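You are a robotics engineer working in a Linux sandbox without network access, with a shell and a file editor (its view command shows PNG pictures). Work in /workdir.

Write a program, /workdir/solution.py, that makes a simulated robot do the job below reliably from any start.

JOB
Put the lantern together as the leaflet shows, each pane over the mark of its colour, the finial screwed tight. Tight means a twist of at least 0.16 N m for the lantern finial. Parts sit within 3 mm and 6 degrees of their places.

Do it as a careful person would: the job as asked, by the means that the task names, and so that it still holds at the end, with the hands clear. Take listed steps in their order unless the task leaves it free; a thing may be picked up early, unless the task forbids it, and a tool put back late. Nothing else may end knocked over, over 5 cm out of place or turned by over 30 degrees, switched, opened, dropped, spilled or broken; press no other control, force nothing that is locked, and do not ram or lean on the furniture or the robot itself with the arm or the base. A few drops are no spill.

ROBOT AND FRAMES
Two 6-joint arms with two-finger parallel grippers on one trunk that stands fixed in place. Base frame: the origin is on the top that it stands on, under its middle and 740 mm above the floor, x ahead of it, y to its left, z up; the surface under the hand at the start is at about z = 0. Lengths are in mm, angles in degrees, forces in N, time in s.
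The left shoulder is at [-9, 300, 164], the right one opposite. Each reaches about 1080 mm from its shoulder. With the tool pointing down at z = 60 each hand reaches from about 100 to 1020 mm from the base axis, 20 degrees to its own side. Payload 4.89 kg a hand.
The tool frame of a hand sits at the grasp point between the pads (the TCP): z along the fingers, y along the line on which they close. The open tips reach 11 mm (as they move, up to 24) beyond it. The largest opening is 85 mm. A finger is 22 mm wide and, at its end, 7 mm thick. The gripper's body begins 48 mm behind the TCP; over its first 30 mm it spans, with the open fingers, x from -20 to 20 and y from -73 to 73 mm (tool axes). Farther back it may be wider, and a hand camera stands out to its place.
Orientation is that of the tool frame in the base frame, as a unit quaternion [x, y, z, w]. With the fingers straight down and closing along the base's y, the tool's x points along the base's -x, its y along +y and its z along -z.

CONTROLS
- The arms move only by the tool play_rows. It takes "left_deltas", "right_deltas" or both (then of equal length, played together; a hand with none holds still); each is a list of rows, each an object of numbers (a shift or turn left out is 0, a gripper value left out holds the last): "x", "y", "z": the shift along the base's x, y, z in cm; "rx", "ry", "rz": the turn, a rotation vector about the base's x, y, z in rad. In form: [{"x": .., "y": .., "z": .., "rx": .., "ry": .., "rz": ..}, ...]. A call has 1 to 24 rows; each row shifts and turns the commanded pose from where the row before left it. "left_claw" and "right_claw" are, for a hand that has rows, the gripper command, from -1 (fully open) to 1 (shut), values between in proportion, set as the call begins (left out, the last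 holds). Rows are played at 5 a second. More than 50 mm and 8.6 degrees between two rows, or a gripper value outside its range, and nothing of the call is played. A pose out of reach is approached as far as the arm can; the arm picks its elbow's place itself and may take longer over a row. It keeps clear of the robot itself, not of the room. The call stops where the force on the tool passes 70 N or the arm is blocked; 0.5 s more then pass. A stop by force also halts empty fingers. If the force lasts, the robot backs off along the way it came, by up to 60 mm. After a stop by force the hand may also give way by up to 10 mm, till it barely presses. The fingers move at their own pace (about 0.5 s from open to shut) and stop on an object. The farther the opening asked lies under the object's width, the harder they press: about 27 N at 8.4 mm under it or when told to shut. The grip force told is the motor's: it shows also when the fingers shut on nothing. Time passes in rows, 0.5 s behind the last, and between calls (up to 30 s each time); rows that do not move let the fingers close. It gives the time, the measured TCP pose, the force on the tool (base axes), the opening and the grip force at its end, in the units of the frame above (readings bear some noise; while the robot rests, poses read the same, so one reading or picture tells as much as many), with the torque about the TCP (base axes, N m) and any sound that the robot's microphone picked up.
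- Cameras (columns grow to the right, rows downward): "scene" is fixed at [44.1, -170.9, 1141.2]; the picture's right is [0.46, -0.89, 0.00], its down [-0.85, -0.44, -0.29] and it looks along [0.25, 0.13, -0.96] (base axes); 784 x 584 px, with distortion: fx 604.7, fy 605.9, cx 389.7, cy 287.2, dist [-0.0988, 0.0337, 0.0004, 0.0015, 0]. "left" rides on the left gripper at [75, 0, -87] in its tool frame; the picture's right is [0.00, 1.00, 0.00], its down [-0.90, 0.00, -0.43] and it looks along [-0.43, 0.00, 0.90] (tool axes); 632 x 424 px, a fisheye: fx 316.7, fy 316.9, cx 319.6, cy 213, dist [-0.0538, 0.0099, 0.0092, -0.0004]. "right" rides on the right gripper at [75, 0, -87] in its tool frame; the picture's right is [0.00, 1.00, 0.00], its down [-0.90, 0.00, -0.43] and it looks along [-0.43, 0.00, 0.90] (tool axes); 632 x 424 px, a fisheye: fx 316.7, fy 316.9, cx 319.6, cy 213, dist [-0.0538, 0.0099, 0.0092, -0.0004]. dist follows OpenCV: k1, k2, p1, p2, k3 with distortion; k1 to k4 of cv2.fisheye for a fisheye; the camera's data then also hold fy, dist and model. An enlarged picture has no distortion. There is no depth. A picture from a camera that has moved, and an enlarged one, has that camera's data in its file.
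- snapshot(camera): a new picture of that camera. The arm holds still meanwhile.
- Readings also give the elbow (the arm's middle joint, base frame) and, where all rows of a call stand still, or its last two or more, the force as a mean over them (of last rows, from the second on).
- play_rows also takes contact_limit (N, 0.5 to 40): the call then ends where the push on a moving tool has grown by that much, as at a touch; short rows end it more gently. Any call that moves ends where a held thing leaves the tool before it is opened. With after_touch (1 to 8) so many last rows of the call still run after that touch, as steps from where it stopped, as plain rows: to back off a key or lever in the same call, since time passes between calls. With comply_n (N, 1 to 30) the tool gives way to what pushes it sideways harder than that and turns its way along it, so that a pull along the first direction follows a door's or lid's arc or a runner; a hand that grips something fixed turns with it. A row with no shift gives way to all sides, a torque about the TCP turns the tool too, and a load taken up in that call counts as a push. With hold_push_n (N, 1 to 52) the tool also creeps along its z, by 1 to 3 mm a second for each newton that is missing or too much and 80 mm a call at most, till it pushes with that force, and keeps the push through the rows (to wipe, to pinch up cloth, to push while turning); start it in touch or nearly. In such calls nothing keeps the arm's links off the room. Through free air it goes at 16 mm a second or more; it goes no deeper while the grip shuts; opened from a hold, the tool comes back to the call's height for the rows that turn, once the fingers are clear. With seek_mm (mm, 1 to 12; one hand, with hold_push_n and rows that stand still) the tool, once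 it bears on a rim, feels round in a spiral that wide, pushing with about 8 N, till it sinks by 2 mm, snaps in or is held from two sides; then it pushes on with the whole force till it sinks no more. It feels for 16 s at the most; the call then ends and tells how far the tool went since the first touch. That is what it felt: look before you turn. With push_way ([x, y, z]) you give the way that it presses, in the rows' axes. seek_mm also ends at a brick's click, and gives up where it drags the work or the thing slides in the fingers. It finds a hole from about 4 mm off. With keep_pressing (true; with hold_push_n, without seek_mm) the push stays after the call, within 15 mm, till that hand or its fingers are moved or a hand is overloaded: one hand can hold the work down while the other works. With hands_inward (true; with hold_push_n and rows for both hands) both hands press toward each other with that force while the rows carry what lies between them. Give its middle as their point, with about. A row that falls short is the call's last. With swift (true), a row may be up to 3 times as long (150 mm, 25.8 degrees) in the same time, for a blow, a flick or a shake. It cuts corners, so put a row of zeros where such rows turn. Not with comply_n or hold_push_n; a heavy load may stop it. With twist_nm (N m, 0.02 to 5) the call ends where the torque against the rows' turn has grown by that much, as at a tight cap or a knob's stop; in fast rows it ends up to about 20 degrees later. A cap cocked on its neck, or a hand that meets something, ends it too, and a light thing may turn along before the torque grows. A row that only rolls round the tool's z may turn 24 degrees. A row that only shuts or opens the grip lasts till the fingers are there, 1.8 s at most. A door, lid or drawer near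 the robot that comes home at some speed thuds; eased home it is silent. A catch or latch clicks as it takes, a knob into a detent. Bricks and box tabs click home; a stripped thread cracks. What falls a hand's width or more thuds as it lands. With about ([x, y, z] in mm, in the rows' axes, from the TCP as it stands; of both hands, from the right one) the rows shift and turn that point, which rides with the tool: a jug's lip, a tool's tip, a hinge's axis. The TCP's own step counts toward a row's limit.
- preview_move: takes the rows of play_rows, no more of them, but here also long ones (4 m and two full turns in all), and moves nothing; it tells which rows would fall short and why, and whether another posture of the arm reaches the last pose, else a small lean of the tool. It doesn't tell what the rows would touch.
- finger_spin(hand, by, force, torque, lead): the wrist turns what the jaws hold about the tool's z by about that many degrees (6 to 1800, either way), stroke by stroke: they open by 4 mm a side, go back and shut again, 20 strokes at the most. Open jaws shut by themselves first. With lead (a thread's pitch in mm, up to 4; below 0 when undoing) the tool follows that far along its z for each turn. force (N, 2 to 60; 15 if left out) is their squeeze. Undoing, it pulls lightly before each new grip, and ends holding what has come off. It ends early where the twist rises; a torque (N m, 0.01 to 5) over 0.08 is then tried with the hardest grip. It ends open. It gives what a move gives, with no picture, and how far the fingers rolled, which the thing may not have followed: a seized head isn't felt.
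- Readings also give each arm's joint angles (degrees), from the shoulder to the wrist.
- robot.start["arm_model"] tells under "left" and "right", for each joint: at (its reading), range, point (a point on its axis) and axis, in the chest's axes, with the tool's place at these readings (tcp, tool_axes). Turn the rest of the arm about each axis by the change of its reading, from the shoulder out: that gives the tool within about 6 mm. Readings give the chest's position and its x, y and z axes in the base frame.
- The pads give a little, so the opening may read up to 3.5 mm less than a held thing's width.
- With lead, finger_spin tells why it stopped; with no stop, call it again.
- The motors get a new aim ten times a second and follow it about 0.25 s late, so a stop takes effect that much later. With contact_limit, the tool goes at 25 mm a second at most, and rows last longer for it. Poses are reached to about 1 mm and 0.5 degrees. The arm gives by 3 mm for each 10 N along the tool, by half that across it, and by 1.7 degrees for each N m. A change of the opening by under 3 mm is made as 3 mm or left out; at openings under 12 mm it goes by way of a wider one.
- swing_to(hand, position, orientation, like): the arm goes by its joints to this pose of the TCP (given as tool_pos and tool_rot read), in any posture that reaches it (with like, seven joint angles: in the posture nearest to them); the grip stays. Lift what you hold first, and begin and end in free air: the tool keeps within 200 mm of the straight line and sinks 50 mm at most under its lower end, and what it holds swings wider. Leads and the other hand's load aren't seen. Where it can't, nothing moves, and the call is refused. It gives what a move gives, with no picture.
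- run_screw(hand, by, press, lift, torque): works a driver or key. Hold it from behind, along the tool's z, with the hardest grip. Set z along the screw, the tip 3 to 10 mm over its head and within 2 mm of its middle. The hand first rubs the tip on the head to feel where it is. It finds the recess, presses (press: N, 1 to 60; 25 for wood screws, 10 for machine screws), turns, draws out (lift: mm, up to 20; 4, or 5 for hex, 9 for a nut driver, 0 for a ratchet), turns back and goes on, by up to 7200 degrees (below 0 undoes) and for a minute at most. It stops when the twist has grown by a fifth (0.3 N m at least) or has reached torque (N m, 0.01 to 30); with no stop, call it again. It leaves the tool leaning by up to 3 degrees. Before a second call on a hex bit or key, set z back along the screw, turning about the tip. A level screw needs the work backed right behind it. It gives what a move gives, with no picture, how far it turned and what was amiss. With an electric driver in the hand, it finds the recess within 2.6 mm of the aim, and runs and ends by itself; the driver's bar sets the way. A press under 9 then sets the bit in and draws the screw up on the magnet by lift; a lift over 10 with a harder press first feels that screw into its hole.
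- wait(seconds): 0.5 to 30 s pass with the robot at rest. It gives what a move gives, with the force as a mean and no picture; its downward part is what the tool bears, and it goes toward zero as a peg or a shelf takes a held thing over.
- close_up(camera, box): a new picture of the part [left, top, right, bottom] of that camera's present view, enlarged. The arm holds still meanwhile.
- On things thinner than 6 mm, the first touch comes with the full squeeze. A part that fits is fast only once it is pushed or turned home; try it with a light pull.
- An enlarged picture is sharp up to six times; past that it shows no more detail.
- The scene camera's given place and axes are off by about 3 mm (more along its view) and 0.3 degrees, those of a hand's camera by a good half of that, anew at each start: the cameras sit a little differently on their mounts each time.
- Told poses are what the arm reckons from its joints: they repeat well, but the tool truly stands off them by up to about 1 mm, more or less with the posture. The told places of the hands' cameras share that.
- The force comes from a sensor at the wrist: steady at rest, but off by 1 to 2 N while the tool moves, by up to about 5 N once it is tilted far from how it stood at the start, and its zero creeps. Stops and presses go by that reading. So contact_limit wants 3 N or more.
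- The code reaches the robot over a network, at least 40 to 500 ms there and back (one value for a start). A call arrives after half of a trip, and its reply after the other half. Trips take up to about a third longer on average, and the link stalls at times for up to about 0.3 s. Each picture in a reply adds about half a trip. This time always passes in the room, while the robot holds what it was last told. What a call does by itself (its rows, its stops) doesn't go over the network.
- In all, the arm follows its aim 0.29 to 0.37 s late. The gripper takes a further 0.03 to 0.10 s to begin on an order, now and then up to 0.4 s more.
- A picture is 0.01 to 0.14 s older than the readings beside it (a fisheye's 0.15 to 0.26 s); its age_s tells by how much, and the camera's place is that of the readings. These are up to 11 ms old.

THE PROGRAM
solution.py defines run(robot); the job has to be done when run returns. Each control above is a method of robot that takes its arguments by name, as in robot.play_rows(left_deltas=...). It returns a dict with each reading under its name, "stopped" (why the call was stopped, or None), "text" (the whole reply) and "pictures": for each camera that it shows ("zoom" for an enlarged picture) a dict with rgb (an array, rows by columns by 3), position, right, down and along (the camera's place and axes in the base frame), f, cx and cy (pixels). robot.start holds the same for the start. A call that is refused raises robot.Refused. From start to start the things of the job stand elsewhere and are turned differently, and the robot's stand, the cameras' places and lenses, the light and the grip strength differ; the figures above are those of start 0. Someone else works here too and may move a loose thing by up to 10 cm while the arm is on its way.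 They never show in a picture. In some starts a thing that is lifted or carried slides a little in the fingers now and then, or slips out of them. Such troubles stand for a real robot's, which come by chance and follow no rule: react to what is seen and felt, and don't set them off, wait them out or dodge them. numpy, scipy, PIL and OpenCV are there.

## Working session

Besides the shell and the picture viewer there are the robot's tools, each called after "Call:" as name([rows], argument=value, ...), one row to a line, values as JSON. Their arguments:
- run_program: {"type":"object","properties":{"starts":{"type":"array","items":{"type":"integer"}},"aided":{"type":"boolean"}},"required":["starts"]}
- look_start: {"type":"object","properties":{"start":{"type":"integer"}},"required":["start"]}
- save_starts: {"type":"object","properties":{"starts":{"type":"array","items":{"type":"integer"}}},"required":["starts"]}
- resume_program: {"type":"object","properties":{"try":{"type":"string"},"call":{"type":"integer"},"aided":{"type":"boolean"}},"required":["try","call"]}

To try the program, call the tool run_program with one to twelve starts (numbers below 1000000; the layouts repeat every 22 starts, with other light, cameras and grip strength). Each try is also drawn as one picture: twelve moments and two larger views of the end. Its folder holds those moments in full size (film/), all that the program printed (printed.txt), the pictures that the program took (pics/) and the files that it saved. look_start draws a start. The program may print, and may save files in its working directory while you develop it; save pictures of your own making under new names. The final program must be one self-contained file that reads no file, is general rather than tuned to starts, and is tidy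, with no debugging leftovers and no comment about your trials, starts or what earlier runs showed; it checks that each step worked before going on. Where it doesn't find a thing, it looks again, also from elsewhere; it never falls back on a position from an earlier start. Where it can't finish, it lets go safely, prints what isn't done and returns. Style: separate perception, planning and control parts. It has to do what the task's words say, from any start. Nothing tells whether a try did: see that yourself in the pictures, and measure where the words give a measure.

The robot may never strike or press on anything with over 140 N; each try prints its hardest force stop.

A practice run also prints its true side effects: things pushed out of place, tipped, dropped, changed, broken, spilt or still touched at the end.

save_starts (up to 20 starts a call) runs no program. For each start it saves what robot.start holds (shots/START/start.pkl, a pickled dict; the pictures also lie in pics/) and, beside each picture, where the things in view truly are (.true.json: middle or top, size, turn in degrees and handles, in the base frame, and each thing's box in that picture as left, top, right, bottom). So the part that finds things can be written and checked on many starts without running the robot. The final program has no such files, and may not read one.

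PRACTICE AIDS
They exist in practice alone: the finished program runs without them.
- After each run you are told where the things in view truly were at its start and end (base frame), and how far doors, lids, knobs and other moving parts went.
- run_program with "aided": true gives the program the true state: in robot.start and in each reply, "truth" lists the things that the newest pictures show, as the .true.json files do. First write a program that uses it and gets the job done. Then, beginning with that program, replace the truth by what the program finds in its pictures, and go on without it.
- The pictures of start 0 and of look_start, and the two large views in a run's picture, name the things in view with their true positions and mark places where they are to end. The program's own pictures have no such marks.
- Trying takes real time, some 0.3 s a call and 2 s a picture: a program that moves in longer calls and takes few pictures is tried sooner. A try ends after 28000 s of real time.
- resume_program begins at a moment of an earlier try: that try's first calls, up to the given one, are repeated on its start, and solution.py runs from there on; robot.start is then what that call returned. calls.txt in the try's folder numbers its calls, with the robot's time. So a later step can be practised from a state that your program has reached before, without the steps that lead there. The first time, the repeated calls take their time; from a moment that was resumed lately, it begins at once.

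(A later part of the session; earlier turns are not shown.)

```bash
cd /workdir; grep -v "slot \|slide off" runs/047_start392/log.txt | awk '/PICK finial/{f=1} f' | cut -c1-200 | head -170
```

```text
[345] PICK finial right at [117.0, -212.0, 13.0] tilt50 cost28 q[76.0, 0.0, 148.0, 126.0, 124.0, 128.0] t=1101
[348]   search finial [117.7, -209.9, 12.4] yaw135.5 lean90.0 s0.68 p0.88 v0.90 m66 GOOD pic348 err[0.7, 0.1, -0.6] T(yaw141 tilt90)
[348]   measure finial [117.5, -209.7, 12.7] yaw135.4 lean90.0 s0.66 p0.89 v0.89 m62 GOOD pic348 err[0.5, 0.3, -0.3] T(yaw141 tilt90)
[351]     feel right touched=False off[-0.0, 0.2, 0.6] F[0.7, -1.6, -0.5]
[352]   grip 0 -> 26.1
[353] PUT final=False [170.0, 80.0, 0.0] lean0 cost17 q[62.0, 44.0, 78.0, 72.0, 89.0, 1.0]
[355]   STOP play_rows stopped in row 8 (right hand): the held thing left the tool; the commanded pose is now the measured one None
[356]   grip 0 -> 0.0
[356]   !try_to_go Setback it slipped out of the fingers
[356]   !_place Setback it slipped out of the fingers
[361]   fallen1 finial [254.5, 113.9, 9.0] yaw-131.8 lean89.8 s0.81 p1.00 v1.00 m91 GOOD pic361 err[0.5, -0.1, -4.0] T(yaw-42 tilt90)
[362]   fallen1 finial [258.2, -46.9, 23.7] yaw-24.0 lean63.6 s0.58 p1.00 v0.54 m20 GOOD pic362 err[4.2, -160.9, 10.7] T(yaw-42 tilt90)
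[363]   fallen1 finial [267.5, -23.6, 23.4] yaw-19.2 lean62.5 s0.47 p0.99 v0.48 m7 bad pic363 err[13.5, -137.6, 10.4] T(yaw-42 tilt90)
[371]   fallen3 finial [253.2, 113.1, 13.0] yaw-131.8 lean90.4 s0.81 p0.96 v1.00 m92 GOOD pic365 err[-0.8, -0.9, -0.0] T(yaw-42 tilt90)
[371]   fallen3 finial [253.2, 113.0, 12.9] yaw-131.9 lean90.4 s0.83 p0.96 v1.00 m95 GOOD pic368 err[-0.8, -1.0, -0.1] T(yaw-42 tilt90)
[371]   fallen3 finial [253.2, 113.1, 13.0] yaw-131.8 lean90.4 s0.84 p0.95 v1.00 m96 GOOD pic371 err[-0.8, -0.9, 0.0] T(yaw-42 tilt90)
[371] PICK finial left at [253.0, 113.0, 13.0] tilt45 cost22 q[63.0, 18.0, 131.0, 129.0, 132.0, 119.0] t=1253
[374]   search finial [253.6, 113.5, 12.5] yaw-131.7 lean90.4 s0.75 p0.97 v0.90 m90 GOOD pic374 err[-0.4, -0.5, -0.5] T(yaw-42 tilt90)
[374]   measure finial [253.3, 113.1, 12.8] yaw-131.8 lean90.4 s0.73 p0.97 v0.90 m86 GOOD pic374 err[-0.7, -0.9, -0.2] T(yaw-42 tilt90)
[377]     feel left touched=False off[0.0, -0.3, -0.6] F[-0.7, -0.1, 1.3]
[378]   grip 0 -> 25.2
[379] PUT final=False [170.0, 80.0, 0.0] lean0 cost16 q[64.0, 25.0, 112.0, 95.0, 108.0, -19.0]
[380]   STOP play_rows stopped in row 14 (left hand): the held thing left the tool; the commanded pose is now the measured one None
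[381]   grip 0 -> 0.0
[381]   !try_to_go Setback it slipped out of the fingers
[381]   !_place Setback it slipped out of the fingers
[384]   fallen1 finial [259.1, -47.5, 21.7] yaw-22.5 lean55.4 s0.52 p0.95 v0.42 m11 GOOD pic384 err[-40.9, -194.5, 11.7] T(yaw-141 tilt116)
[385]   fallen1 finial [270.8, -32.4, 16.2] yaw-30.4 lean139.3 s0.88 p0.00 v0.08 m2 bad pic385 err[-29.2, -179.4, 6.2] T(yaw-141 tilt116)
[386]   fallen1 finial [298.6, 146.2, 10.2] yaw-57.5 lean116.2 s0.67 p0.98 v0.79 m52 GOOD pic386 err[-1.4, -0.8, 0.2] T(yaw-141 tilt116)
[395]   fallen3 finial [299.6, 145.4, 9.5] yaw-57.4 lean115.7 s0.88 p0.94 v1.00 m108 GOOD pic388 err[-0.4, -1.6, -0.5] T(yaw-141 tilt116)
[395]   fallen3 finial [299.6, 145.4, 9.5] yaw-57.4 lean115.7 s0.87 p0.95 v1.00 m107 GOOD pic391 err[-0.4, -1.6, -0.5] T(yaw-141 tilt116)
[395]   fallen3 finial [299.6, 145.4, 9.5] yaw-57.4 lean115.7 s0.87 p0.95 v1.00 m107 GOOD pic395 err[-0.4, -1.6, -0.5] T(yaw-141 tilt116)
[395] PICK finial left at [300.0, 145.0, 10.0] tilt105 cost5 q[30.0, 5.0, 136.0, 131.0, 95.0, -27.0] t=1392
[398]   measure finial [299.9, 145.5, 9.4] yaw-56.8 lean115.7 s0.85 p1.00 v0.87 m83 GOOD pic398 err[-0.1, -1.5, -0.6] T(yaw-141 tilt116)
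[401]     feel left touched=False off[0.6, -0.1, 0.1] F[-1.0, -0.3, -1.0]
[402]   grip 0 -> 25.2
[403] PUT final=False [560.0, 183.0, 13.0] lean90 cost-2 q[17.0, 25.0, 114.0, 142.0, 105.0, 77.0]
[406]   in_hand d[1.9, -0.7, 0.8, 0.2, -0.8, 0.0] finial [570.5, 199.8, 81.2] yaw59.8 lean89.2 s0.88 p0.90 v0.74 m71 GOOD pic406 err[1.5, 0.8, -1.8] T(yaw-31 tilt90)
[408]     feel left touched=False off[-1.1, -1.6, 0.9] F[-1.2, -0.1, -0.7]
[410]     feel left touched=False off[-0.5, 0.1, 0.8] F[-1.7, -0.1, 2.8]
[410]   sink h-2.2 finial
[411]   grip 35.0 -> 34.8
[412] PICK finial left at [570.0, 200.0, 13.0] tilt45 cost13 q[-7.0, 32.0, 103.0, 104.0, 55.0, 44.0] t=1491
[414]   search finial [568.4, 197.9, 12.2] yaw59.6 lean90.0 s0.75 p0.91 v1.00 m71 GOOD pic414 err[0.4, -1.1, -0.8] T(yaw-30 tilt90)
[414]   measure finial [568.5, 198.0, 12.8] yaw59.6 lean90.0 s0.70 p0.91 v1.00 m60 GOOD pic414 err[0.5, -1.0, -0.2] T(yaw-30 tilt90)
[417]     feel left touched=False off[0.4, 0.3, -0.3] F[-1.1, -0.2, -1.9]
[418]   grip 0 -> 25.2
[419] PUT final=False [570.0, 200.0, 0.0] lean0 cost16 q[25.0, 34.0, 127.0, 191.0, 126.0, 46.0]
[421]   in_hand d[0.3, -0.4, 0.3, 0.1, -1.4, -0.1] finial [570.3, 200.3, 90.7] yaw29.9 lean1.5 s0.27 p0.88 v0.93 m-24 bad pic421 err[-0.7, -1.7, -0.3] T(yaw-74 tilt50)
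[423]     feel left touched=False off[-0.3, -0.3, 0.2] F[-1.0, 0.0, 0.9]
[425]     feel left touched=True off[-0.5, 0.4, 4.4] F[-1.7, 0.0, 1.7]
[425]   sink h1.4 finial
[426]   grip 35.0 -> 35.7
[427] PICK finial left at [570.0, 200.0, 20.0] tilt0 cost-12 q[9.0, 24.0, 113.0, 137.0, 90.0, -6.0] t=1549
[429]   search finial [580.8, 200.3, 11.0] yaw-80.4 lean116.0 s0.28 p0.90 v0.97 m-24 bad pic429 err[-7.2, -9.7, 1.0] T(yaw-50 tilt116)
[429]   measure finial [580.8, 200.3, 11.0] yaw-80.4 lean116.0 s0.28 p0.90 v0.97 m-24 bad pic429 err[-7.2, -9.7, 1.0] T(yaw-50 tilt116)
[431]   search finial [583.9, 207.7, 19.7] yaw30.0 lean0.0 s0.33 p1.00 v0.91 m-19 bad pic431 err[-4.1, -2.3, 9.7] T(yaw-50 tilt116)
[433]   search finial [582.1, 207.2, 11.0] yaw-178.9 lean116.0 s0.38 p0.92 v1.00 m-5 bad pic433 err[-5.9, -2.8, 1.0] T(yaw-50 tilt116)
[433]   measure finial [582.1, 207.2, 11.0] yaw-178.9 lean116.0 s0.38 p0.92 v1.00 m-5 bad pic433 err[-5.9, -2.8, 1.0] T(yaw-50 tilt116)
[435]   search finial [583.4, 207.4, 19.7] yaw30.1 lean0.0 s0.22 p1.00 v0.94 m-46 bad pic435 err[-4.6, -2.6, 9.7] T(yaw-50 tilt116)
[439]   search finial [578.0, 203.5, 11.0] yaw150.6 lean116.0 s0.29 p0.84 v0.94 m-21 bad pic439 err[-10.0, -6.5, 1.0] T(yaw-50 tilt116)
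[439]   measure finial [578.0, 203.5, 11.0] yaw150.6 lean116.0 s0.29 p0.84 v0.94 m-21 bad pic439 err[-10.0, -6.5, 1.0] T(yaw-50 tilt116)
[441]   search finial [578.6, 203.3, 19.7] yaw30.0 lean0.0 s0.28 p0.94 v0.94 m-30 bad pic441 err[-9.4, -6.7, 9.7] T(yaw-50 tilt116)
[444]   search finial [578.8, 203.4, 11.1] yaw-150.5 lean116.0 s0.36 p0.77 v0.97 m-8 bad pic444 err[-9.2, -6.6, 1.1] T(yaw-50 tilt116)
[444]   measure finial [578.8, 203.4, 11.1] yaw-150.5 lean116.0 s0.36 p0.77 v0.97 m-8 bad pic444 err[-9.2, -6.6, 1.1] T(yaw-50 tilt116)
[446]   search finial [580.3, 202.7, 19.8] yaw30.0 lean0.0 s0.19 p0.98 v0.94 m-53 bad pic446 err[-7.7, -7.3, 9.8] T(yaw-50 tilt116)
[447]   search finial [322.5, 9.7, 19.8] yaw30.0 lean0.0 s0.19 p0.94 v0.28 m-16 bad pic447 err[-265.5, -200.3, 9.8] T(yaw-50 tilt116)
[450]   search finial [582.4, 199.6, 11.0] yaw-79.2 lean116.0 s0.40 p0.91 v0.87 m0 bad pic450 err[-5.6, -10.4, 1.0] T(yaw-50 tilt116)
[450]   measure finial [582.4, 199.6, 11.0] yaw-79.2 lean116.0 s0.40 p0.91 v0.87 m0 bad pic450 err[-5.6, -10.4, 1.0] T(yaw-50 tilt116)
[452]   search finial [581.2, 210.5, 19.7] yaw30.0 lean0.0 s0.24 p0.95 v0.89 m-38 bad pic452 err[-6.8, 0.5, 9.7] T(yaw-50 tilt116)
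[456]   search finial [582.6, 197.4, 11.0] yaw-100.7 lean116.0 s0.33 p1.00 v0.82 m-12 bad pic456 err[-5.4, -12.6, 1.0] T(yaw-50 tilt116)
[456]   measure finial [582.6, 197.4, 11.0] yaw-100.7 lean116.0 s0.33 p1.00 v0.82 m-12 bad pic456 err[-5.4, -12.6, 1.0] T(yaw-50 tilt116)
[458]   search finial [583.7, 207.5, 19.8] yaw30.0 lean0.0 s0.22 p0.97 v0.90 m-45 bad pic458 err[-4.3, -2.5, 9.8] T(yaw-50 tilt116)
[459]   search finial [386.3, -5.5, 19.8] yaw30.0 lean0.0 s0.10 p0.42 v0.80 m-31 bad pic459 err[-201.7, -215.5, 9.8] T(yaw-50 tilt116)
[460]   search finial [337.4, 10.3, 19.8] yaw30.0 lean0.0 s0.16 p0.43 v0.52 m-17 bad pic460 err[-250.6, -199.7, 9.8] T(yaw-50 tilt116)
[460]   !_take Setback it is not where it was
[463]   fallen1 finial [587.1, 208.7, 6.8] yaw33.0 lean115.6 s0.90 p0.94 v1.00 m116 GOOD pic463 err[-0.9, -1.3, -3.2] T(yaw-50 tilt116)
[464]   fallen1 finial [375.1, -97.1, 11.9] yaw171.7 lean113.7 s0.59 p0.67 v0.29 m10 GOOD pic464 err[-212.9, -307.1, 1.9] T(yaw-50 tilt116)
[465]   fallen1 finial [395.0, -56.4, 20.1] yaw-154.8 lean53.3 s0.53 p1.00 v0.48 m15 GOOD pic465 err[-193.0, -266.4, 10.1] T(yaw-50 tilt116)
[475]   fallen3 finial [587.7, 209.1, 10.0] yaw32.9 lean116.1 s0.77 p0.97 v0.96 m82 GOOD pic468 err[-0.3, -0.9, 0.0] T(yaw-50 tilt116)
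[475]   fallen3 finial [587.7, 209.1, 10.1] yaw32.9 lean116.1 s0.79 p0.97 v0.96 m88 GOOD pic472 err[-0.3, -0.9, 0.1] T(yaw-50 tilt116)
[475]   fallen3 finial [587.7, 209.2, 10.2] yaw33.0 lean115.9 s0.82 p0.95 v0.96 m90 GOOD pic475 err[-0.3, -0.8, 0.2] T(yaw-50 tilt116)
[475] PICK finial left at [588.0, 209.0, 10.0] tilt105 cost-6 q[5.0, 26.0, 106.0, 124.0, 83.0, 38.0] t=1738
[477]   search finial [587.8, 209.2, 9.8] yaw33.0 lean115.9 s0.70 p0.92 v0.87 m54 GOOD pic477 err[-0.2, -0.8, -0.2] T(yaw-50 tilt116)
[477]   measure finial [587.7, 209.2, 10.1] yaw33.0 lean115.9 s0.69 p0.92 v0.87 m53 GOOD pic477 err[-0.3, -0.8, 0.1] T(yaw-50 tilt116)
[480]     feel left touched=False off[-0.1, -0.1, 0.2] F[-1.2, -0.8, -0.7]
[481]   grip 0 -> 24.9
[482] PUT final=False [560.0, 183.0, 13.0] lean90 cost-3 q[17.0, 25.0, 114.0, 142.0, 105.0, 77.0]
[484]   in_hand d[1.7, -0.3, 1.9, 0.0, -1.0, -0.0] finial [571.4, 201.3, 81.4] yaw60.2 lean88.9 s0.91 p0.90 v0.72 m73 GOOD pic484 err[0.4, 0.3, -1.6] T(yaw-30 tilt90)
[486]     feel left touched=False off[-0.1, 0.3, 0.6] F[-1.3, -1.1, 0.1]
[488]     feel left touched=True off[-0.3, 0.2, 1.1] F[-1.6, -1.2, 0.3]
[488]   sink h-1.9 finial
[489]   grip 35.0 -> 34.8
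[490] PICK finial left at [570.0, 200.0, 13.0] tilt45 cost13 q[-7.0, 32.0, 103.0, 104.0, 55.0, 44.0] t=1828
[492]   search finial [568.5, 198.4, 12.1] yaw60.0 lean90.0 s0.73 p0.91 v1.00 m65 GOOD pic492 err[-0.5, -0.6, -0.9] T(yaw-30 tilt90)
[492]   measure finial [568.6, 198.5, 12.8] yaw60.1 lean90.0 s0.68 p0.90 v1.00 m56 GOOD pic492 err[-0.4, -0.5, -0.2] T(yaw-30 tilt90)
[495]     feel left touched=False off[-0.1, 0.1, 0.6] F[-1.5, -0.7, -1.5]
[496]   grip 0 -> 25.2
[497] PUT final=False [570.0, 200.0, 0.0] lean0 cost15 q[28.0, 33.0, 121.0, 170.0, 132.0, 66.0]
[499]   in_hand d[0.1, -0.5, 0.8, 0.1, -0.8, -0.1] finial [570.4, 199.8, 90.7] yaw44.8 lean0.6 s0.33 p0.81 v0.93 m-13 bad pic499 err[-1.6, -2.2, -0.3] T(yaw-61 tilt45)
[501]     feel left touched=False off[-0.3, -0.1, 0.8] F[-1.8, -0.3, 1.3]
[503]     feel left touched=True off[0.2, -0.6, 5.2] F[-2.2, -0.6, 2.4]
[504]     feel left touched=True off[-0.1, -0.1, 5.2] F[-2.3, -0.8, 2.2]
[504]   sink h2.2 finial
[505]   grip 35.0 -> 35.7
[506] PICK finial left at [570.0, 200.0, 20.0] tilt0 cost-12 q[9.0, 24.0, 113.0, 137.0, 90.0, 24.0] t=1878
[508]   search finial [582.1, 201.4, 13.0] yaw-90.1 lean90.0 s0.24 p0.79 v1.00 m-28 bad pic508 err[-5.9, -14.6, 3.0] T(yaw-36 tilt116)
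[508]   measure finial [582.1, 201.4, 13.0] yaw-90.1 lean90.0 s0.24 p0.79 v1.00 m-28 bad pic508 err[-5.9, -14.6, 3.0] T(yaw-36 tilt116)
[510]   search finial [583.9, 212.1, 19.8] yaw45.0 lean0.0 s0.26 p0.96 v0.90 m-35 bad pic510 err[-4.1, -3.9, 9.8] T(yaw-36 tilt116)
[512]   search finial [581.1, 209.4, 11.0] yaw-153.8 lean116.0 s0.30 p0.90 v1.00 m-22 bad pic512 err[-6.9, -6.6, 1.0] T(yaw-36 tilt116)
[512]   measure finial [581.1, 209.4, 11.0] yaw-153.8 lean116.0 s0.30 p0.90 v1.00 m-22 bad pic512 err[-6.9, -6.6, 1.0] T(yaw-36 tilt116)
[514]   search finial [582.0, 207.8, 19.9] yaw45.0 lean0.0 s0.26 p0.86 v0.94 m-33 bad pic514 err[-6.0, -8.2, 9.9] T(yaw-36 tilt116)
[518]   search finial [580.5, 210.7, 11.0] yaw138.6 lean116.0 s0.32 p0.92 v0.93 m-15 bad pic518 err[-7.5, -5.3, 1.0] T(yaw-36 tilt116)
[518]   measure finial [580.5, 210.7, 11.0] yaw138.6 lean116.0 s0.32 p0.92 v0.93 m-15 bad pic518 err[-7.5, -5.3, 1.0] T(yaw-36 tilt116)
[520]   search finial [580.3, 208.0, 19.7] yaw45.0 lean0.0 s0.17 p1.00 v0.94 m-59 bad pic520 err[-7.7, -8.0, 9.7] T(yaw-36 tilt116)
[523]   search finial [577.8, 206.7, 11.0] yaw-146.4 lean116.0 s0.34 p0.69 v0.97 m-10 bad pic523 err[-10.2, -9.3, 1.0] T(yaw-36 tilt116)
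[523]   measure finial [577.8, 206.7, 11.0] yaw-146.4 lean116.0 s0.34 p0.69 v0.97 m-10 bad pic523 err[-10.2, -9.3, 1.0] T(yaw-36 tilt116)
[525]   search finial [581.6, 205.7, 19.7] yaw45.0 lean0.0 s0.30 p0.93 v0.94 m-24 bad pic525 err[-6.4, -10.3, 9.7] T(yaw-36 tilt116)
[528]   search finial [580.0, 197.4, 11.0] yaw-87.7 lean116.0 s0.40 p0.61 v0.91 m-0 bad pic528 err[-8.0, -18.6, 1.0] T(yaw-36 tilt116)
[528]   measure finial [580.0, 197.4, 11.0] yaw-87.7 lean116.0 s0.40 p0.61 v0.91 m-0 bad pic528 err[-8.0, -18.6, 1.0] T(yaw-36 tilt116)
[530]   search finial [581.2, 207.6, 19.8] yaw45.1 lean0.0 s0.23 p0.96 v0.89 m-41 bad pic530 err[-6.8, -8.4, 9.8] T(yaw-36 tilt116)
[534]   search finial [582.3, 209.1, 11.0] yaw-130.1 lean116.0 s0.37 p0.93 v0.87 m-5 bad pic534 err[-5.7, -6.9, 1.0] T(yaw-36 tilt116)
[534]   measure finial [582.3, 209.1, 11.0] yaw-130.1 lean116.0 s0.37 p0.93 v0.87 m-5 bad pic534 err[-5.7, -6.9, 1.0] T(yaw-36 tilt116)
[536]   search finial [583.7, 210.6, 19.7] yaw45.0 lean0.0 s0.24 p0.97 v0.90 m-39 bad pic536 err[-4.3, -5.4, 9.7] T(yaw-36 tilt116)
[537]   search finial [392.8, 19.1, 19.8] yaw45.0 lean0.0 s0.07 p0.50 v0.97 m-47 bad pic537 err[-195.2, -196.9, 9.8] T(yaw-36 tilt116)
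[538]   search finial [332.8, 31.3, 19.7] yaw45.0 lean0.0 s0.09 p0.66 v0.88 m-49 bad pic538 err[-255.2, -184.7, 9.7] T(yaw-36 tilt116)
[538]   !_take Setback it is not where it was
[541]   fallen1 finial [587.2, 214.1, 8.7] yaw47.4 lean115.7 s0.83 p0.95 v1.00 m102 GOOD pic541 err[-0.8, -1.9, -1.3] T(yaw-36 tilt116)
[542]   fallen1 finial [372.8, -101.0, 11.2] yaw-179.0 lean109.1 s0.61 p0.33 v0.26 m6 bad pic542 err[-215.2, -317.0, 1.2] T(yaw-36 tilt116)
[543]   fallen1 finial [376.6, -17.0, 19.9] yaw-156.5 lean50.9 s0.69 p0.67 v0.44 m20 GOOD pic543 err[-211.4, -233.0, 9.9] T(yaw-36 tilt116)
[553]   fallen3 finial [587.4, 214.8, 9.8] yaw47.4 lean115.9 s0.80 p0.95 v0.96 m87 GOOD pic546 err[-0.6, -1.2, -0.2] T(yaw-36 tilt116)
[553]   fallen3 finial [587.4, 214.8, 9.8] yaw47.3 lean115.9 s0.84 p0.96 v0.97 m96 GOOD pic550 err[-0.6, -1.2, -0.2] T(yaw-36 tilt116)
[553]   fallen3 finial [587.4, 214.8, 9.8] yaw47.4 lean115.9 s0.83 p0.95 v0.96 m92 GOOD pic553 err[-0.6, -1.2, -0.2] T(yaw-36 tilt116)
[553] PICK finial left at [587.0, 215.0, 10.0] tilt90 cost3 q[-1.0, 29.0, 102.0, 113.0, 71.0, 44.0] t=2065
[555]   search finial [587.6, 214.8, 9.3] yaw47.5 lean115.9 s0.86 p0.98 v0.95 m100 GOOD pic555 err[-0.4, -1.2, -0.7] T(yaw-36 tilt116)
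[555]   measure finial [587.6, 214.8, 9.3] yaw47.5 lean115.9 s0.86 p0.98 v0.95 m100 GOOD pic555 err[-0.4, -1.2, -0.7] T(yaw-36 tilt116)
[558]     feel left touched=False off[0.4, -0.1, 0.1] F[-1.7, -0.3, -0.9]
[559]   grip 0 -> 24.9
[560] PUT final=False [560.0, 183.0, 13.0] lean90 cost-12 q[10.0, 23.0, 113.0, 136.0, 90.0, 70.0]
[562]   in_hand d[1.0, -0.5, 0.7, -0.2, -0.8, 0.0] finial [570.4, 200.9, 82.3] yaw60.5 lean89.1 s0.82 p0.95 v0.79 m72 GOOD pic562 err[0.4, -0.1, -1.7] T(yaw-30 tilt90)
[564]     feel left touched=False off[0.3, -0.7, 0.7] F[-1.7, -0.2, -1.1]
[566]     feel left touched=False off[-0.1, 0.5, 0.9] F[-2.6, 0.1, 2.3]
[566]   sink h-2.1 finial
[567]   grip 35.0 -> 34.8
[568] PICK finial left at [570.0, 200.0, 13.0] tilt45 cost13 q[-7.0, 32.0, 103.0, 104.0, 55.0, 44.0] t=2153
[570]   search finial [569.3, 199.5, 12.1] yaw59.8 lean90.0 s0.71 p0.89 v1.00 m62 GOOD pic570 err[0.3, -0.5, -0.9] T(yaw-30 tilt90)
[570]   measure finial [569.4, 199.6, 12.8] yaw59.9 lean90.0 s0.68 p0.89 v1.00 m56 GOOD pic570 err[0.4, -0.4, -0.2] T(yaw-30 tilt90)
[573]     feel left touched=False off[0.3, -0.5, 0.2] F[-2.1, 0.0, -1.6]
[574]   grip 0 -> 25.2
[575] PUT final=False [570.0, 200.0, 0.0] lean0 cost15 q[25.0, 33.0, 127.0, 190.0, 125.0, 46.0]
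[577]   in_hand d[0.0, -0.3, 1.0, -0.1, -1.6, -0.0] finial [569.2, 199.1, 90.9] yaw30.3 lean1.8 s0.35 p0.91 v0.93 m-10 bad pic577 err[-1.8, -1.9, -0.1] T(yaw-75 tilt44)
[579]     feel left touched=False off[0.1, 0.7, 0.6] F[-2.3, 0.6, 1.4]
[581]     feel left touched=True off[0.1, 0.1, 5.1] F[-2.1, 0.3, 2.2]
[582]     feel left touched=True off[-0.1, -0.1, 5.1] F[-2.1, 0.4, 2.3]
[582]   sink h2.1 finial
[583]   grip 35.0 -> 35.7
[584] PICK finial left at [570.0, 200.0, 20.0] tilt0 cost-12 q[9.0, 24.0, 113.0, 137.0, 90.0, -6.0] t=2207
[586]   search finial [580.8, 195.6, 11.1] yaw-94.9 lean116.0 s0.28 p0.68 v0.98 m-20 bad pic586 err[-11.2, -15.4, 1.1] T(yaw-51 tilt116)
[586]   measure finial [580.8, 195.6, 11.1] yaw-94.9 lean116.0 s0.28 p0.68 v0.98 m-20 bad pic586 err[-11.2, -15.4, 1.1] T(yaw-51 tilt116)
[588]   search finial [587.0, 209.4, 19.7] yaw30.3 lean0.0 s0.28 p1.00 v0.90 m-31 bad pic588 err[-5.0, -1.6, 9.7] T(yaw-51 tilt116)
[590]   search finial [581.7, 204.5, 13.0] yaw-159.3 lean90.0 s0.24 p0.88 v1.00 m-32 bad pic590 err[-10.3, -6.5, 3.0] T(yaw-51 tilt116)
[590]   measure finial [581.7, 204.5, 13.0] yaw-159.3 lean90.0 s0.24 p0.88 v1.00 m-32 bad pic590 err[-10.3, -6.5, 3.0] T(yaw-51 tilt116)
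[592]   search finial [586.3, 207.2, 19.7] yaw30.1 lean0.0 s0.27 p1.00 v0.94 m-34 bad pic592 err[-5.7, -3.8, 9.7] T(yaw-51 tilt116)
[596]   search finial [581.5, 206.4, 11.0] yaw141.0 lean116.0 s0.32 p0.93 v0.94 m-17 bad pic596 err[-10.5, -4.6, 1.0] T(yaw-51 tilt116)
[596]   measure finial [581.5, 206.4, 11.0] yaw141.0 lean116.0 s0.32 p0.93 v0.94 m-17 bad pic596 err[-10.5, -4.6, 1.0] T(yaw-51 tilt116)
[598]   search finial [582.3, 204.0, 19.8] yaw30.1 lean0.0 s0.28 p0.91 v0.94 m-30 bad pic598 err[-9.7, -7.0, 9.8] T(yaw-51 tilt116)
[599]   search finial [323.3, -327.2, 19.7] yaw30.1 lean0.0 s0.17 p0.21 v1.00 m-25 bad pic599 err[-268.7, -538.2, 9.7] T(yaw-51 tilt116)
[602]   search finial [582.6, 204.3, 11.0] yaw-151.5 lean116.0 s0.35 p0.78 v0.98 m-9 bad pic602 err[-9.4, -6.7, 1.0] T(yaw-51 tilt116)
[602]   measure finial [582.6, 204.3, 11.0] yaw-151.5 lean116.0 s0.35 p0.78 v0.98 m-9 bad pic602 err[-9.4, -6.7, 1.0] T(yaw-51 tilt116)
[604]   search finial [584.7, 203.0, 19.7] yaw29.7 lean0.0 s0.25 p0.96 v0.94 m-37 bad pic604 err[-7.3, -8.0, 9.7] T(yaw-51 tilt116)
```

```bash
cd /workdir; wc -l src/*.py; cat src/i_job.py
```

```text
   244 src/a_geometry.py
   184 src/b_parts.py
   367 src/c_vision.py
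   129 src/d_eyes.py
   109 src/e_arm.py
   213 src/f_room.py
   275 src/g_plan.py
   175 src/h_control.py
   364 src/i_job.py
  2060 total


# ============================================================================ the job: looking about

TALL_THINGS = [LEAFLET, ROOF, FRAME, RACK, RACK]
SMALL_THINGS = [DOME, CANDLE, FINIAL, CUP]
# Out and up, and how far the wrist is pitched, swung and rolled; none of them turns the shoulder.
OUTLOOKS = [(340, 450, 10, 0, 0), (400, 450, -25, 0, 0), (400, 450, 0, 0, 100), (400, 450, 0, 0, -100),
            (280, 560, -10, 25, 0), (280, 560, -10, -25, 0), (520, 400, -45, 0, 0)]
SPOTS = np.array([(x, y, 0) for y in (-280, -560, 0, 280, 560) for x in (200, 450)], float)


class Scout:
    """Takes the cameras to where they can see, and keeps the room up to date."""

    def __init__(self, eyes, mover, room):
        self.eyes, self.mover, self.room = eyes, mover, room

    def _outlooks(self):
        """Moves both hands from one high outlook to the next, and gives what they see."""
        for out, height, pitch, swing, roll in OUTLOOKS:
            moved = []
            for side, arm in self.room.arms.items():
                pan = self.mover.hands.joints(side)[0]
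                if self.mover.try_to_go(side, arm.posture(pan, out, height) + (0, 0, 0, pitch, swing, roll or pan)):
                    moved.append(side)
            yield [self.eyes.wide(side) for side in moved]

    def _looks(self, point, side=None, away=190):
        """Moves a hand, later the other one, from one viewpoint of a point to the next, and names it."""
        side = side or side_of(point)
        for hand in (side, other(side)):
            for posture in self.mover.planner().viewpoints(hand, point, away):
                if self.mover.try_to_go(hand, posture):
                    yield hand

    def _sweep(self, near=None):
        """Moves the hands all over the table, from a point outward, and gives what they see."""
        for spot in SPOTS if near is None else sorted([near, *SPOTS], key=lambda spot: np.linalg.norm(spot - near)):
            for side in itertools.islice(self._looks(spot, away=330), 2):
                yield [self.eyes.wide(side)]

    def _gather(self, kinds, round_of_views):
        """Looks until a thing of each of the kinds has been noted; tells which are still missing."""
        missing = list(kinds)
        for views in round_of_views:
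            for kind in list(missing):
                if fit := self.eyes.discover(views, kind, kind.resting(*kind.rests[0])):
                    missing.remove(kind)
                    self.room.things.append(thing := Thing(kind, fit.pose))
                    if kind is RACK:
                        self.room.things += map(Thing, PANES.values(), fit.pose @ RACK_SLOTS, [thing] * 4)
            if not missing:
                break
        return missing

    def survey(self):
        """Finds the things on the table, and how the cameras sit."""
        for side in SIDES:
            self.mover.rise(side)
        if missing := self._gather(TALL_THINGS, self._outlooks()):
            raise Stuck(f"the {missing[0].name} is not to be seen")
        self.room.outline_table()
        self.calibrate()
        for thing in self.room.all_of(RACK) + self.room.all_of(ROOF):
            self.inspect(thing, 2 if thing.kind is RACK else 1)
        self._gather(SMALL_THINGS, self._sweep())

    def calibrate(self):
        """Calibrates each camera that is not yet, and can get over the lantern."""
        mark = next((roof for roof in self.room.all_of(ROOF) if roof.fitted), self.room.all_of(FRAME)[0])
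        for side in [side for side in SIDES if side not in self.eyes.corrections]:
            fits = []
            for posture in self.mover.planner().viewpoints(side, mark.middle(), 150):
                if self.mover.try_to_go(side, posture, opening=FULL_OPENING) and (fit := self._sight(side, mark)):
                    fits = [earlier for earlier in fits if distance(earlier.pose, fit.pose) < 12] + [fit]
                if len(fits) == 3:
                    screen = self.eyes.screen([mark]) + mark.kind.core.at(fit.pose)
                    self.eyes.corrections[side], pose = calibration(fits, screen)
                    self.room.relocate(mark, pose)
                    break

    def _sight(self, side, thing):
        """Notes where a thing is, if the hand sees it from where it stands, in its place or moved."""
        fit = self.eyes.measure(side, thing)
        if not fit.good and fit.share > 0.25 and not thing.fitted:
            fit = self.eyes.discover([self.eyes.wide(side)], thing.kind, thing.pose, self.room.group(thing))
        if not (fit and fit.good):
            return None
        fit.pose = thing.kind.nearest_alike(fit.pose, thing.pose)
        self.room.relocate(thing, fit.pose)
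        if thing.kind is RACK:
            self.eyes.read_rack(fit.view, thing)
        return fit

    def inspect(self, thing, times=1):
        """Measures a thing from close above, from that many sides."""
        sights = (self._sight(side, thing) for side in itertools.islice(self._looks(thing.middle()), times + 3))
        return any(itertools.islice(filter(None, sights), times - 1, times))

    def locate(self, side, thing):
        """Measures a thing from where the hand is or, failing that, from elsewhere."""
        looks = itertools.chain([side], self._looks(thing.middle(), side))
        if any(self._sight(hand, thing) for hand in itertools.islice(looks, 6)):
            return
        if thing.kind in STEPS and not thing.fitted:
            self.room.lose(thing)
            raise Setback("it is not where it was")
        for without in () if thing.fitted else ([], self.room.group(thing)):
            for views in self._sweep(thing.middle()):
                if fit := self.eyes.discover(views, thing.kind, thing.pose, without):
                    self.room.relocate(thing, thing.kind.nearest_alike(fit.pose, thing.pose))
                    raise Setback(f"the {thing.kind.name} is not where it was")
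        raise Stuck(f"the {thing.kind.name} is not to be found")

    def find(self, kind, count):
        """Seeks parts of a kind, in the racks and wherever one may have fallen, until that many are known."""
        def missing():
            return len(self.room.all_of(kind)) < count

        near, racks = self.room.lost_at, self.room.all_of(RACK) if kind in PANES.values() else []
        for rack in sorted(racks, key=lambda rack: near is not None and np.linalg.norm(rack.middle() - near)):
            if missing():
                self.inspect(rack, 3)
        sweep = self._sweep(near)
        while missing() and (views := next(sweep, None)):
            if fit := self.eyes.glimpse(views, kind):
                looks = itertools.islice(self._looks(fit.middle), 3)
                views = [self.eyes.close(side, fit.middle, max(kind.size) + 50) for side in looks]
                if fit := self.eyes.study(views, kind, fit.middle):
                    self.room.things.append(Thing(kind, fit.pose))

    def confirm(self, thing):
        """Makes sure that a part is seen to sit where it was put."""
        side = min(SIDES, key=lambda side: distance(self.mover.hands.pose(side), thing.pose))
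        for hand in itertools.islice(itertools.chain([side], self._looks(thing.middle(), side)), 7):
            fit = self.eyes.confirm(hand, thing)
            *aside, up = fit.middle - thing.middle()
            if fit.good and np.hypot(*aside) < 3 and abs(up) < 3 + 2 * thing.kind.blur and lean(fit.pose) < 5:
                return
        self.room.lose(thing)
        raise Setback("it is not seen in its place")


# ============================================================================ the job: fitting the parts

ATTEMPTS = 30    # moves and setbacks for one part
FINIAL_TORQUE = 0.24
SOCKET_PLAY = 6.0    # of the shut fingers in the frame's socket
MOST_SLIDE = 23.0    # of a part between the pads
FEELING_PATTERN = [HERE] + [turn("z", bearing) @ shift(out) @ turn("z", -bearing)
                            for out, first in ((1.8, 0), (3.1, 30))
                            for bearing in first + np.array([0, 180, 120, 300, 240, 60])]


class Fitter:
    """Takes the parts and puts them in their places."""

    def __init__(self, scout, mover, room):
        self.scout, self.mover, self.room = scout, mover, room
        self.hands, self.eyes = mover.hands, scout.eyes

    def make_room(self):
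        """Drags the frame by its socket, as little as it takes, if it stands where a shoulder has to pass."""
        frame = self.room.all_of(FRAME)[0]
        for _ in range(4):
            if not (plan := self.mover.planner().frame_drag()):
                return
            hold, drag = plan
            goal = drag @ frame.pose
            with contextlib.suppress(Setback):
                with self._fingering(frame, hold) as tool:
                    if not self.mover.feel(hold.side, tool):
                        self.mover.slide(hold.side, shift(*SOCKET_PLAY * unit(drag[:3, 3])) @ drag @ tool, 1.5)
                        self.room.relocate(frame, drag @ frame.pose)
                        self.mover.slide(hold.side, drag @ tool, 1.5)
                        self.mover.slide(hold.side, hold.lift @ drag @ tool)
                self.scout.locate(hold.side, frame)
                if distance(frame.pose, goal) < SOCKET_PLAY:
                    return

    def _draw_out(self, thing, hold, drag):
        """Presses lightly on a part and drags it over the table."""
        with self._fingering(thing, hold) as tool:
            self.room.lose(thing)
            if self.mover.feel(hold.side, shift(z=-20) @ tool):
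                self.mover.wipe(hold.side, drag @ self.hands.pose(hold.side))
                self.room.lost_at += drag[:3, 3]
                self.mover.slide(hold.side, hold.lift @ drag @ tool)

    @contextlib.contextmanager
    def _fingering(self, thing, hold):
        """Begins and ends over a thing, with the fingers shut in between; gives the tool's pose at the thing."""
        pose = self._approach(thing, hold, FULL_OPENING)
        self.hands.grip(hold.side, 0)
        with self.mover.reaching(hold.side, hold.lift @ pose @ hold.grip):
            yield pose @ hold.grip
        self.hands.grip(hold.side, FULL_OPENING)

    def _approach(self, thing, hold, opening):
        """Brings a hand over a thing and measures it; gives its pose."""
        kind = thing.kind
        self.mover.go(hold, opening)
        self.scout.locate(hold.side, thing.carrier or thing)
        pose = kind.nearest_alike(thing.pose, hold.pose)
        if thing not in self.room.all_of(kind) or distance(pose, hold.pose) > 7 or angle_between(pose, hold.pose) > 10:
            raise Setback(f"the {kind.name} is not where it was")
        self._return_to(hold)
        return pose

    def _return_to(self, hold):
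        now, above = self.hands.pose(hold.side), hold.lift @ hold.pose @ hold.grip
        if distance(now, above) > 5 or angle_between(now, above) > 5:
            self.mover.go(hold)

    def fit(self, kind):
        """Moves parts of a kind until one more of them is seen to sit in the lantern."""
        earlier = self.room.fitted()
        self.room.failures.clear()
        for _ in range(ATTEMPTS):
            try:
                if self.room.fitted() == earlier:
                    self._move(kind)
                for thing in self.room.fitted() - earlier:
                    self.scout.confirm(thing)
                    return
            except Setback as setback:
                print(f"{kind.name}: {setback}")
        raise Stuck(f"the {kind.name} could not be fitted")

    def _move(self, kind):
        """Brings a part one move nearer to its seat; sets down one that is in the way or may be held askew."""
        if self.room.load is None:
            self._take(*self._choose(kind))
        planner, load = self.mover.planner(), self.room.load
        if load.thing.kind is kind and not load.slack:
            hold = planner.next_hold(onward=not load.doubtful) or planner.next_hold(onward=load.doubtful)
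        else:
            hold = planner.next_hold(onward=False, in_racks=False)
        if hold is None:
            raise Stuck(f"there is no place for the {load.thing.kind.name}")
        self._place(hold)

    def put_away(self):
        """Sets down what is still held."""
        for _ in range(3):
            with contextlib.suppress(Setback):
                load = self.room.load
                if load and (hold := self.mover.planner().next_hold(onward=False, in_racks=not load.slack)):
                    self._place(hold)

    def _free(self, kind):
        """Looks again at the parts of a kind that cannot be taken, and draws those on the table into the open."""
        self.mover.withdraw()
        self.room.failures.clear()
        for thing in self.room.loose(kind):
            self.scout.inspect(thing.carrier or thing)
            if not thing.carrier and (plan := self.mover.planner().part_drag(thing)):
                self._draw_out(thing, *plan)
                raise Setback("it could not be taken where it was")

    def _choose(self, kind):
        """A part of a kind or, failing that, a pane that may keep an arm from it; and the hold to take it with."""
        self.scout.calibrate()
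        self.scout.find(kind, STEPS.count(kind))
        if move := self.mover.planner().first_move(self.room.loose(kind)):
            return move
        for seek_another in (False, True, False, True):    # what was seen may only look like one
            self.scout.find(kind, len(self.room.all_of(kind)) + seek_another)
            self._free(kind)
            planner, things = self.mover.planner(), self.room.loose(kind)
            if move := planner.first_move(things) or planner.clearing_move(things):
                return move
        raise Stuck(f"no {kind.name} is to be found where it can be taken")

    def _take(self, thing, hold):
        side, width = hold.side, span(thing.kind, hold.grip)
        pose = self._approach(thing, hold, hold.opening)
        with self.mover.reaching(side, hold.lift @ pose @ hold.grip):
            self.mover.feel(side, pose @ hold.grip)
            if distance(self.hands.pose(side), pose @ hold.grip) > 3:
                raise Setback("the fingers did not get down to it")
            if not max(EMPTY_OPENING, width - 5) < self.hands.grip(side, 0) < width + 4:
                self.hands.grip(side, hold.opening)
                raise Setback("the fingers did not close on it")
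            error = untwist(inverse(pose @ hold.grip) @ self.hands.pose(side))
            self.room.take(side, thing, hold.grip @ twist(error * (1, 0, 1, 0, 1, 0)))

    def _grip_as_seen(self):
        """The grip on the held part; a pane that is held by its faces is seen edge-on, which tells too little."""
        load = self.room.load
        fit = load.width > 10 and not load.slack and self.eyes.in_hand()
        return inverse(fit.pose) @ self.hands.pose(load.side) if fit and fit.good else load.grip

    def _place(self, hold):
        load = self.room.load
        side, thing, pose = load.side, load.thing, hold.pose
        handling = HANDLING[thing.kind]
        self.mover.go(hold)
        if base := self.room.all_of(handling.base)[0] if hold.place.final else hold.place.carrier:
            on_base = inverse(base.pose) @ pose
            self.scout.locate(side, base)
            pose = base.pose @ on_base
            if distance(pose, hold.pose) > 5 or angle_between(pose, hold.pose) > 5:
                raise Setback(f"the {base.kind.name} is not where it was")
            self._return_to(hold)
        screwed = hold.place.final and thing.kind is FINIAL
        rest, grip = shift(z=THREAD_LENGTH * screwed) @ pose, self._grip_as_seen()
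        guide = handling.guide if hold.place.final else SLOT_DEPTH if base else 0.0
        with self.mover.reaching(side, hold.lift @ pose @ grip):
            self.mover.feel(side, shift(z=guide + MOST_SLIDE) @ rest @ grip)
            if load.slack:
                self.mover.sink(side, shift(z=-load.slack) @ rest @ grip, guide)
            else:
                self._seat(side, rest, grip, guide)
            if screwed:
                self._screw()
            self.hands.grip(side, load.width + NARROW_LEEWAY)
            self.room.let_go(pose, hold.place.carrier)
        if base and not hold.place.final:
            self.scout.inspect(base, 2)
        elif not base and (load.doubtful or thing.kind is DOME and lean(pose) > 5):
            self.room.lose(thing)    # it may have toppled

    def _seat(self, side, rest, grip, guide):
        """Lowers the held part into its guide, feeling about for it where the part lands on the rim."""
        inside_guide = min(guide - 2.2, MOST_SLIDE) if guide else MOST_SLIDE
        for count, offset in enumerate(FEELING_PATTERN):
            if count:
                self.mover.hop(side, offset @ rest @ grip)
            if self.mover.sink(side, offset @ rest @ grip, guide) < inside_guide:
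                return
            if count % 6 == 0:
                grip = self._grip_as_seen()
                if (self.hands.pose(side) @ inverse(grip))[2, 3] - rest[2, 3] < inside_guide:
                    return
        self.room.load.doubtful = True
        raise Setback("it does not go home")

    def _screw(self):
        side = self.room.load.side
        for _ in range(5):
            if self.hands.spin(side, 900, FINIAL_TORQUE):
                return
        raise Stuck("the finial does not get tight")


def run(robot):
    hands, room = Hands(robot), Room(robot.start)
    mover = Mover(hands, room)
    scout = Scout(Eyes(robot, hands, room), mover, room)
    fitter = Fitter(scout, mover, room)
    to_do = list(STEPS)
    try:
        scout.survey()
        fitter.make_room()
        while to_do:
            fitter.fit(to_do[0])
            del to_do[0]
    except Exception as trouble:
        print(f"Stopped: {trouble!r}. Not fitted: {', '.join(kind.name for kind in to_do)}.")
    for tidy_up in (fitter.put_away, mover.withdraw):
            tidy_up()
```

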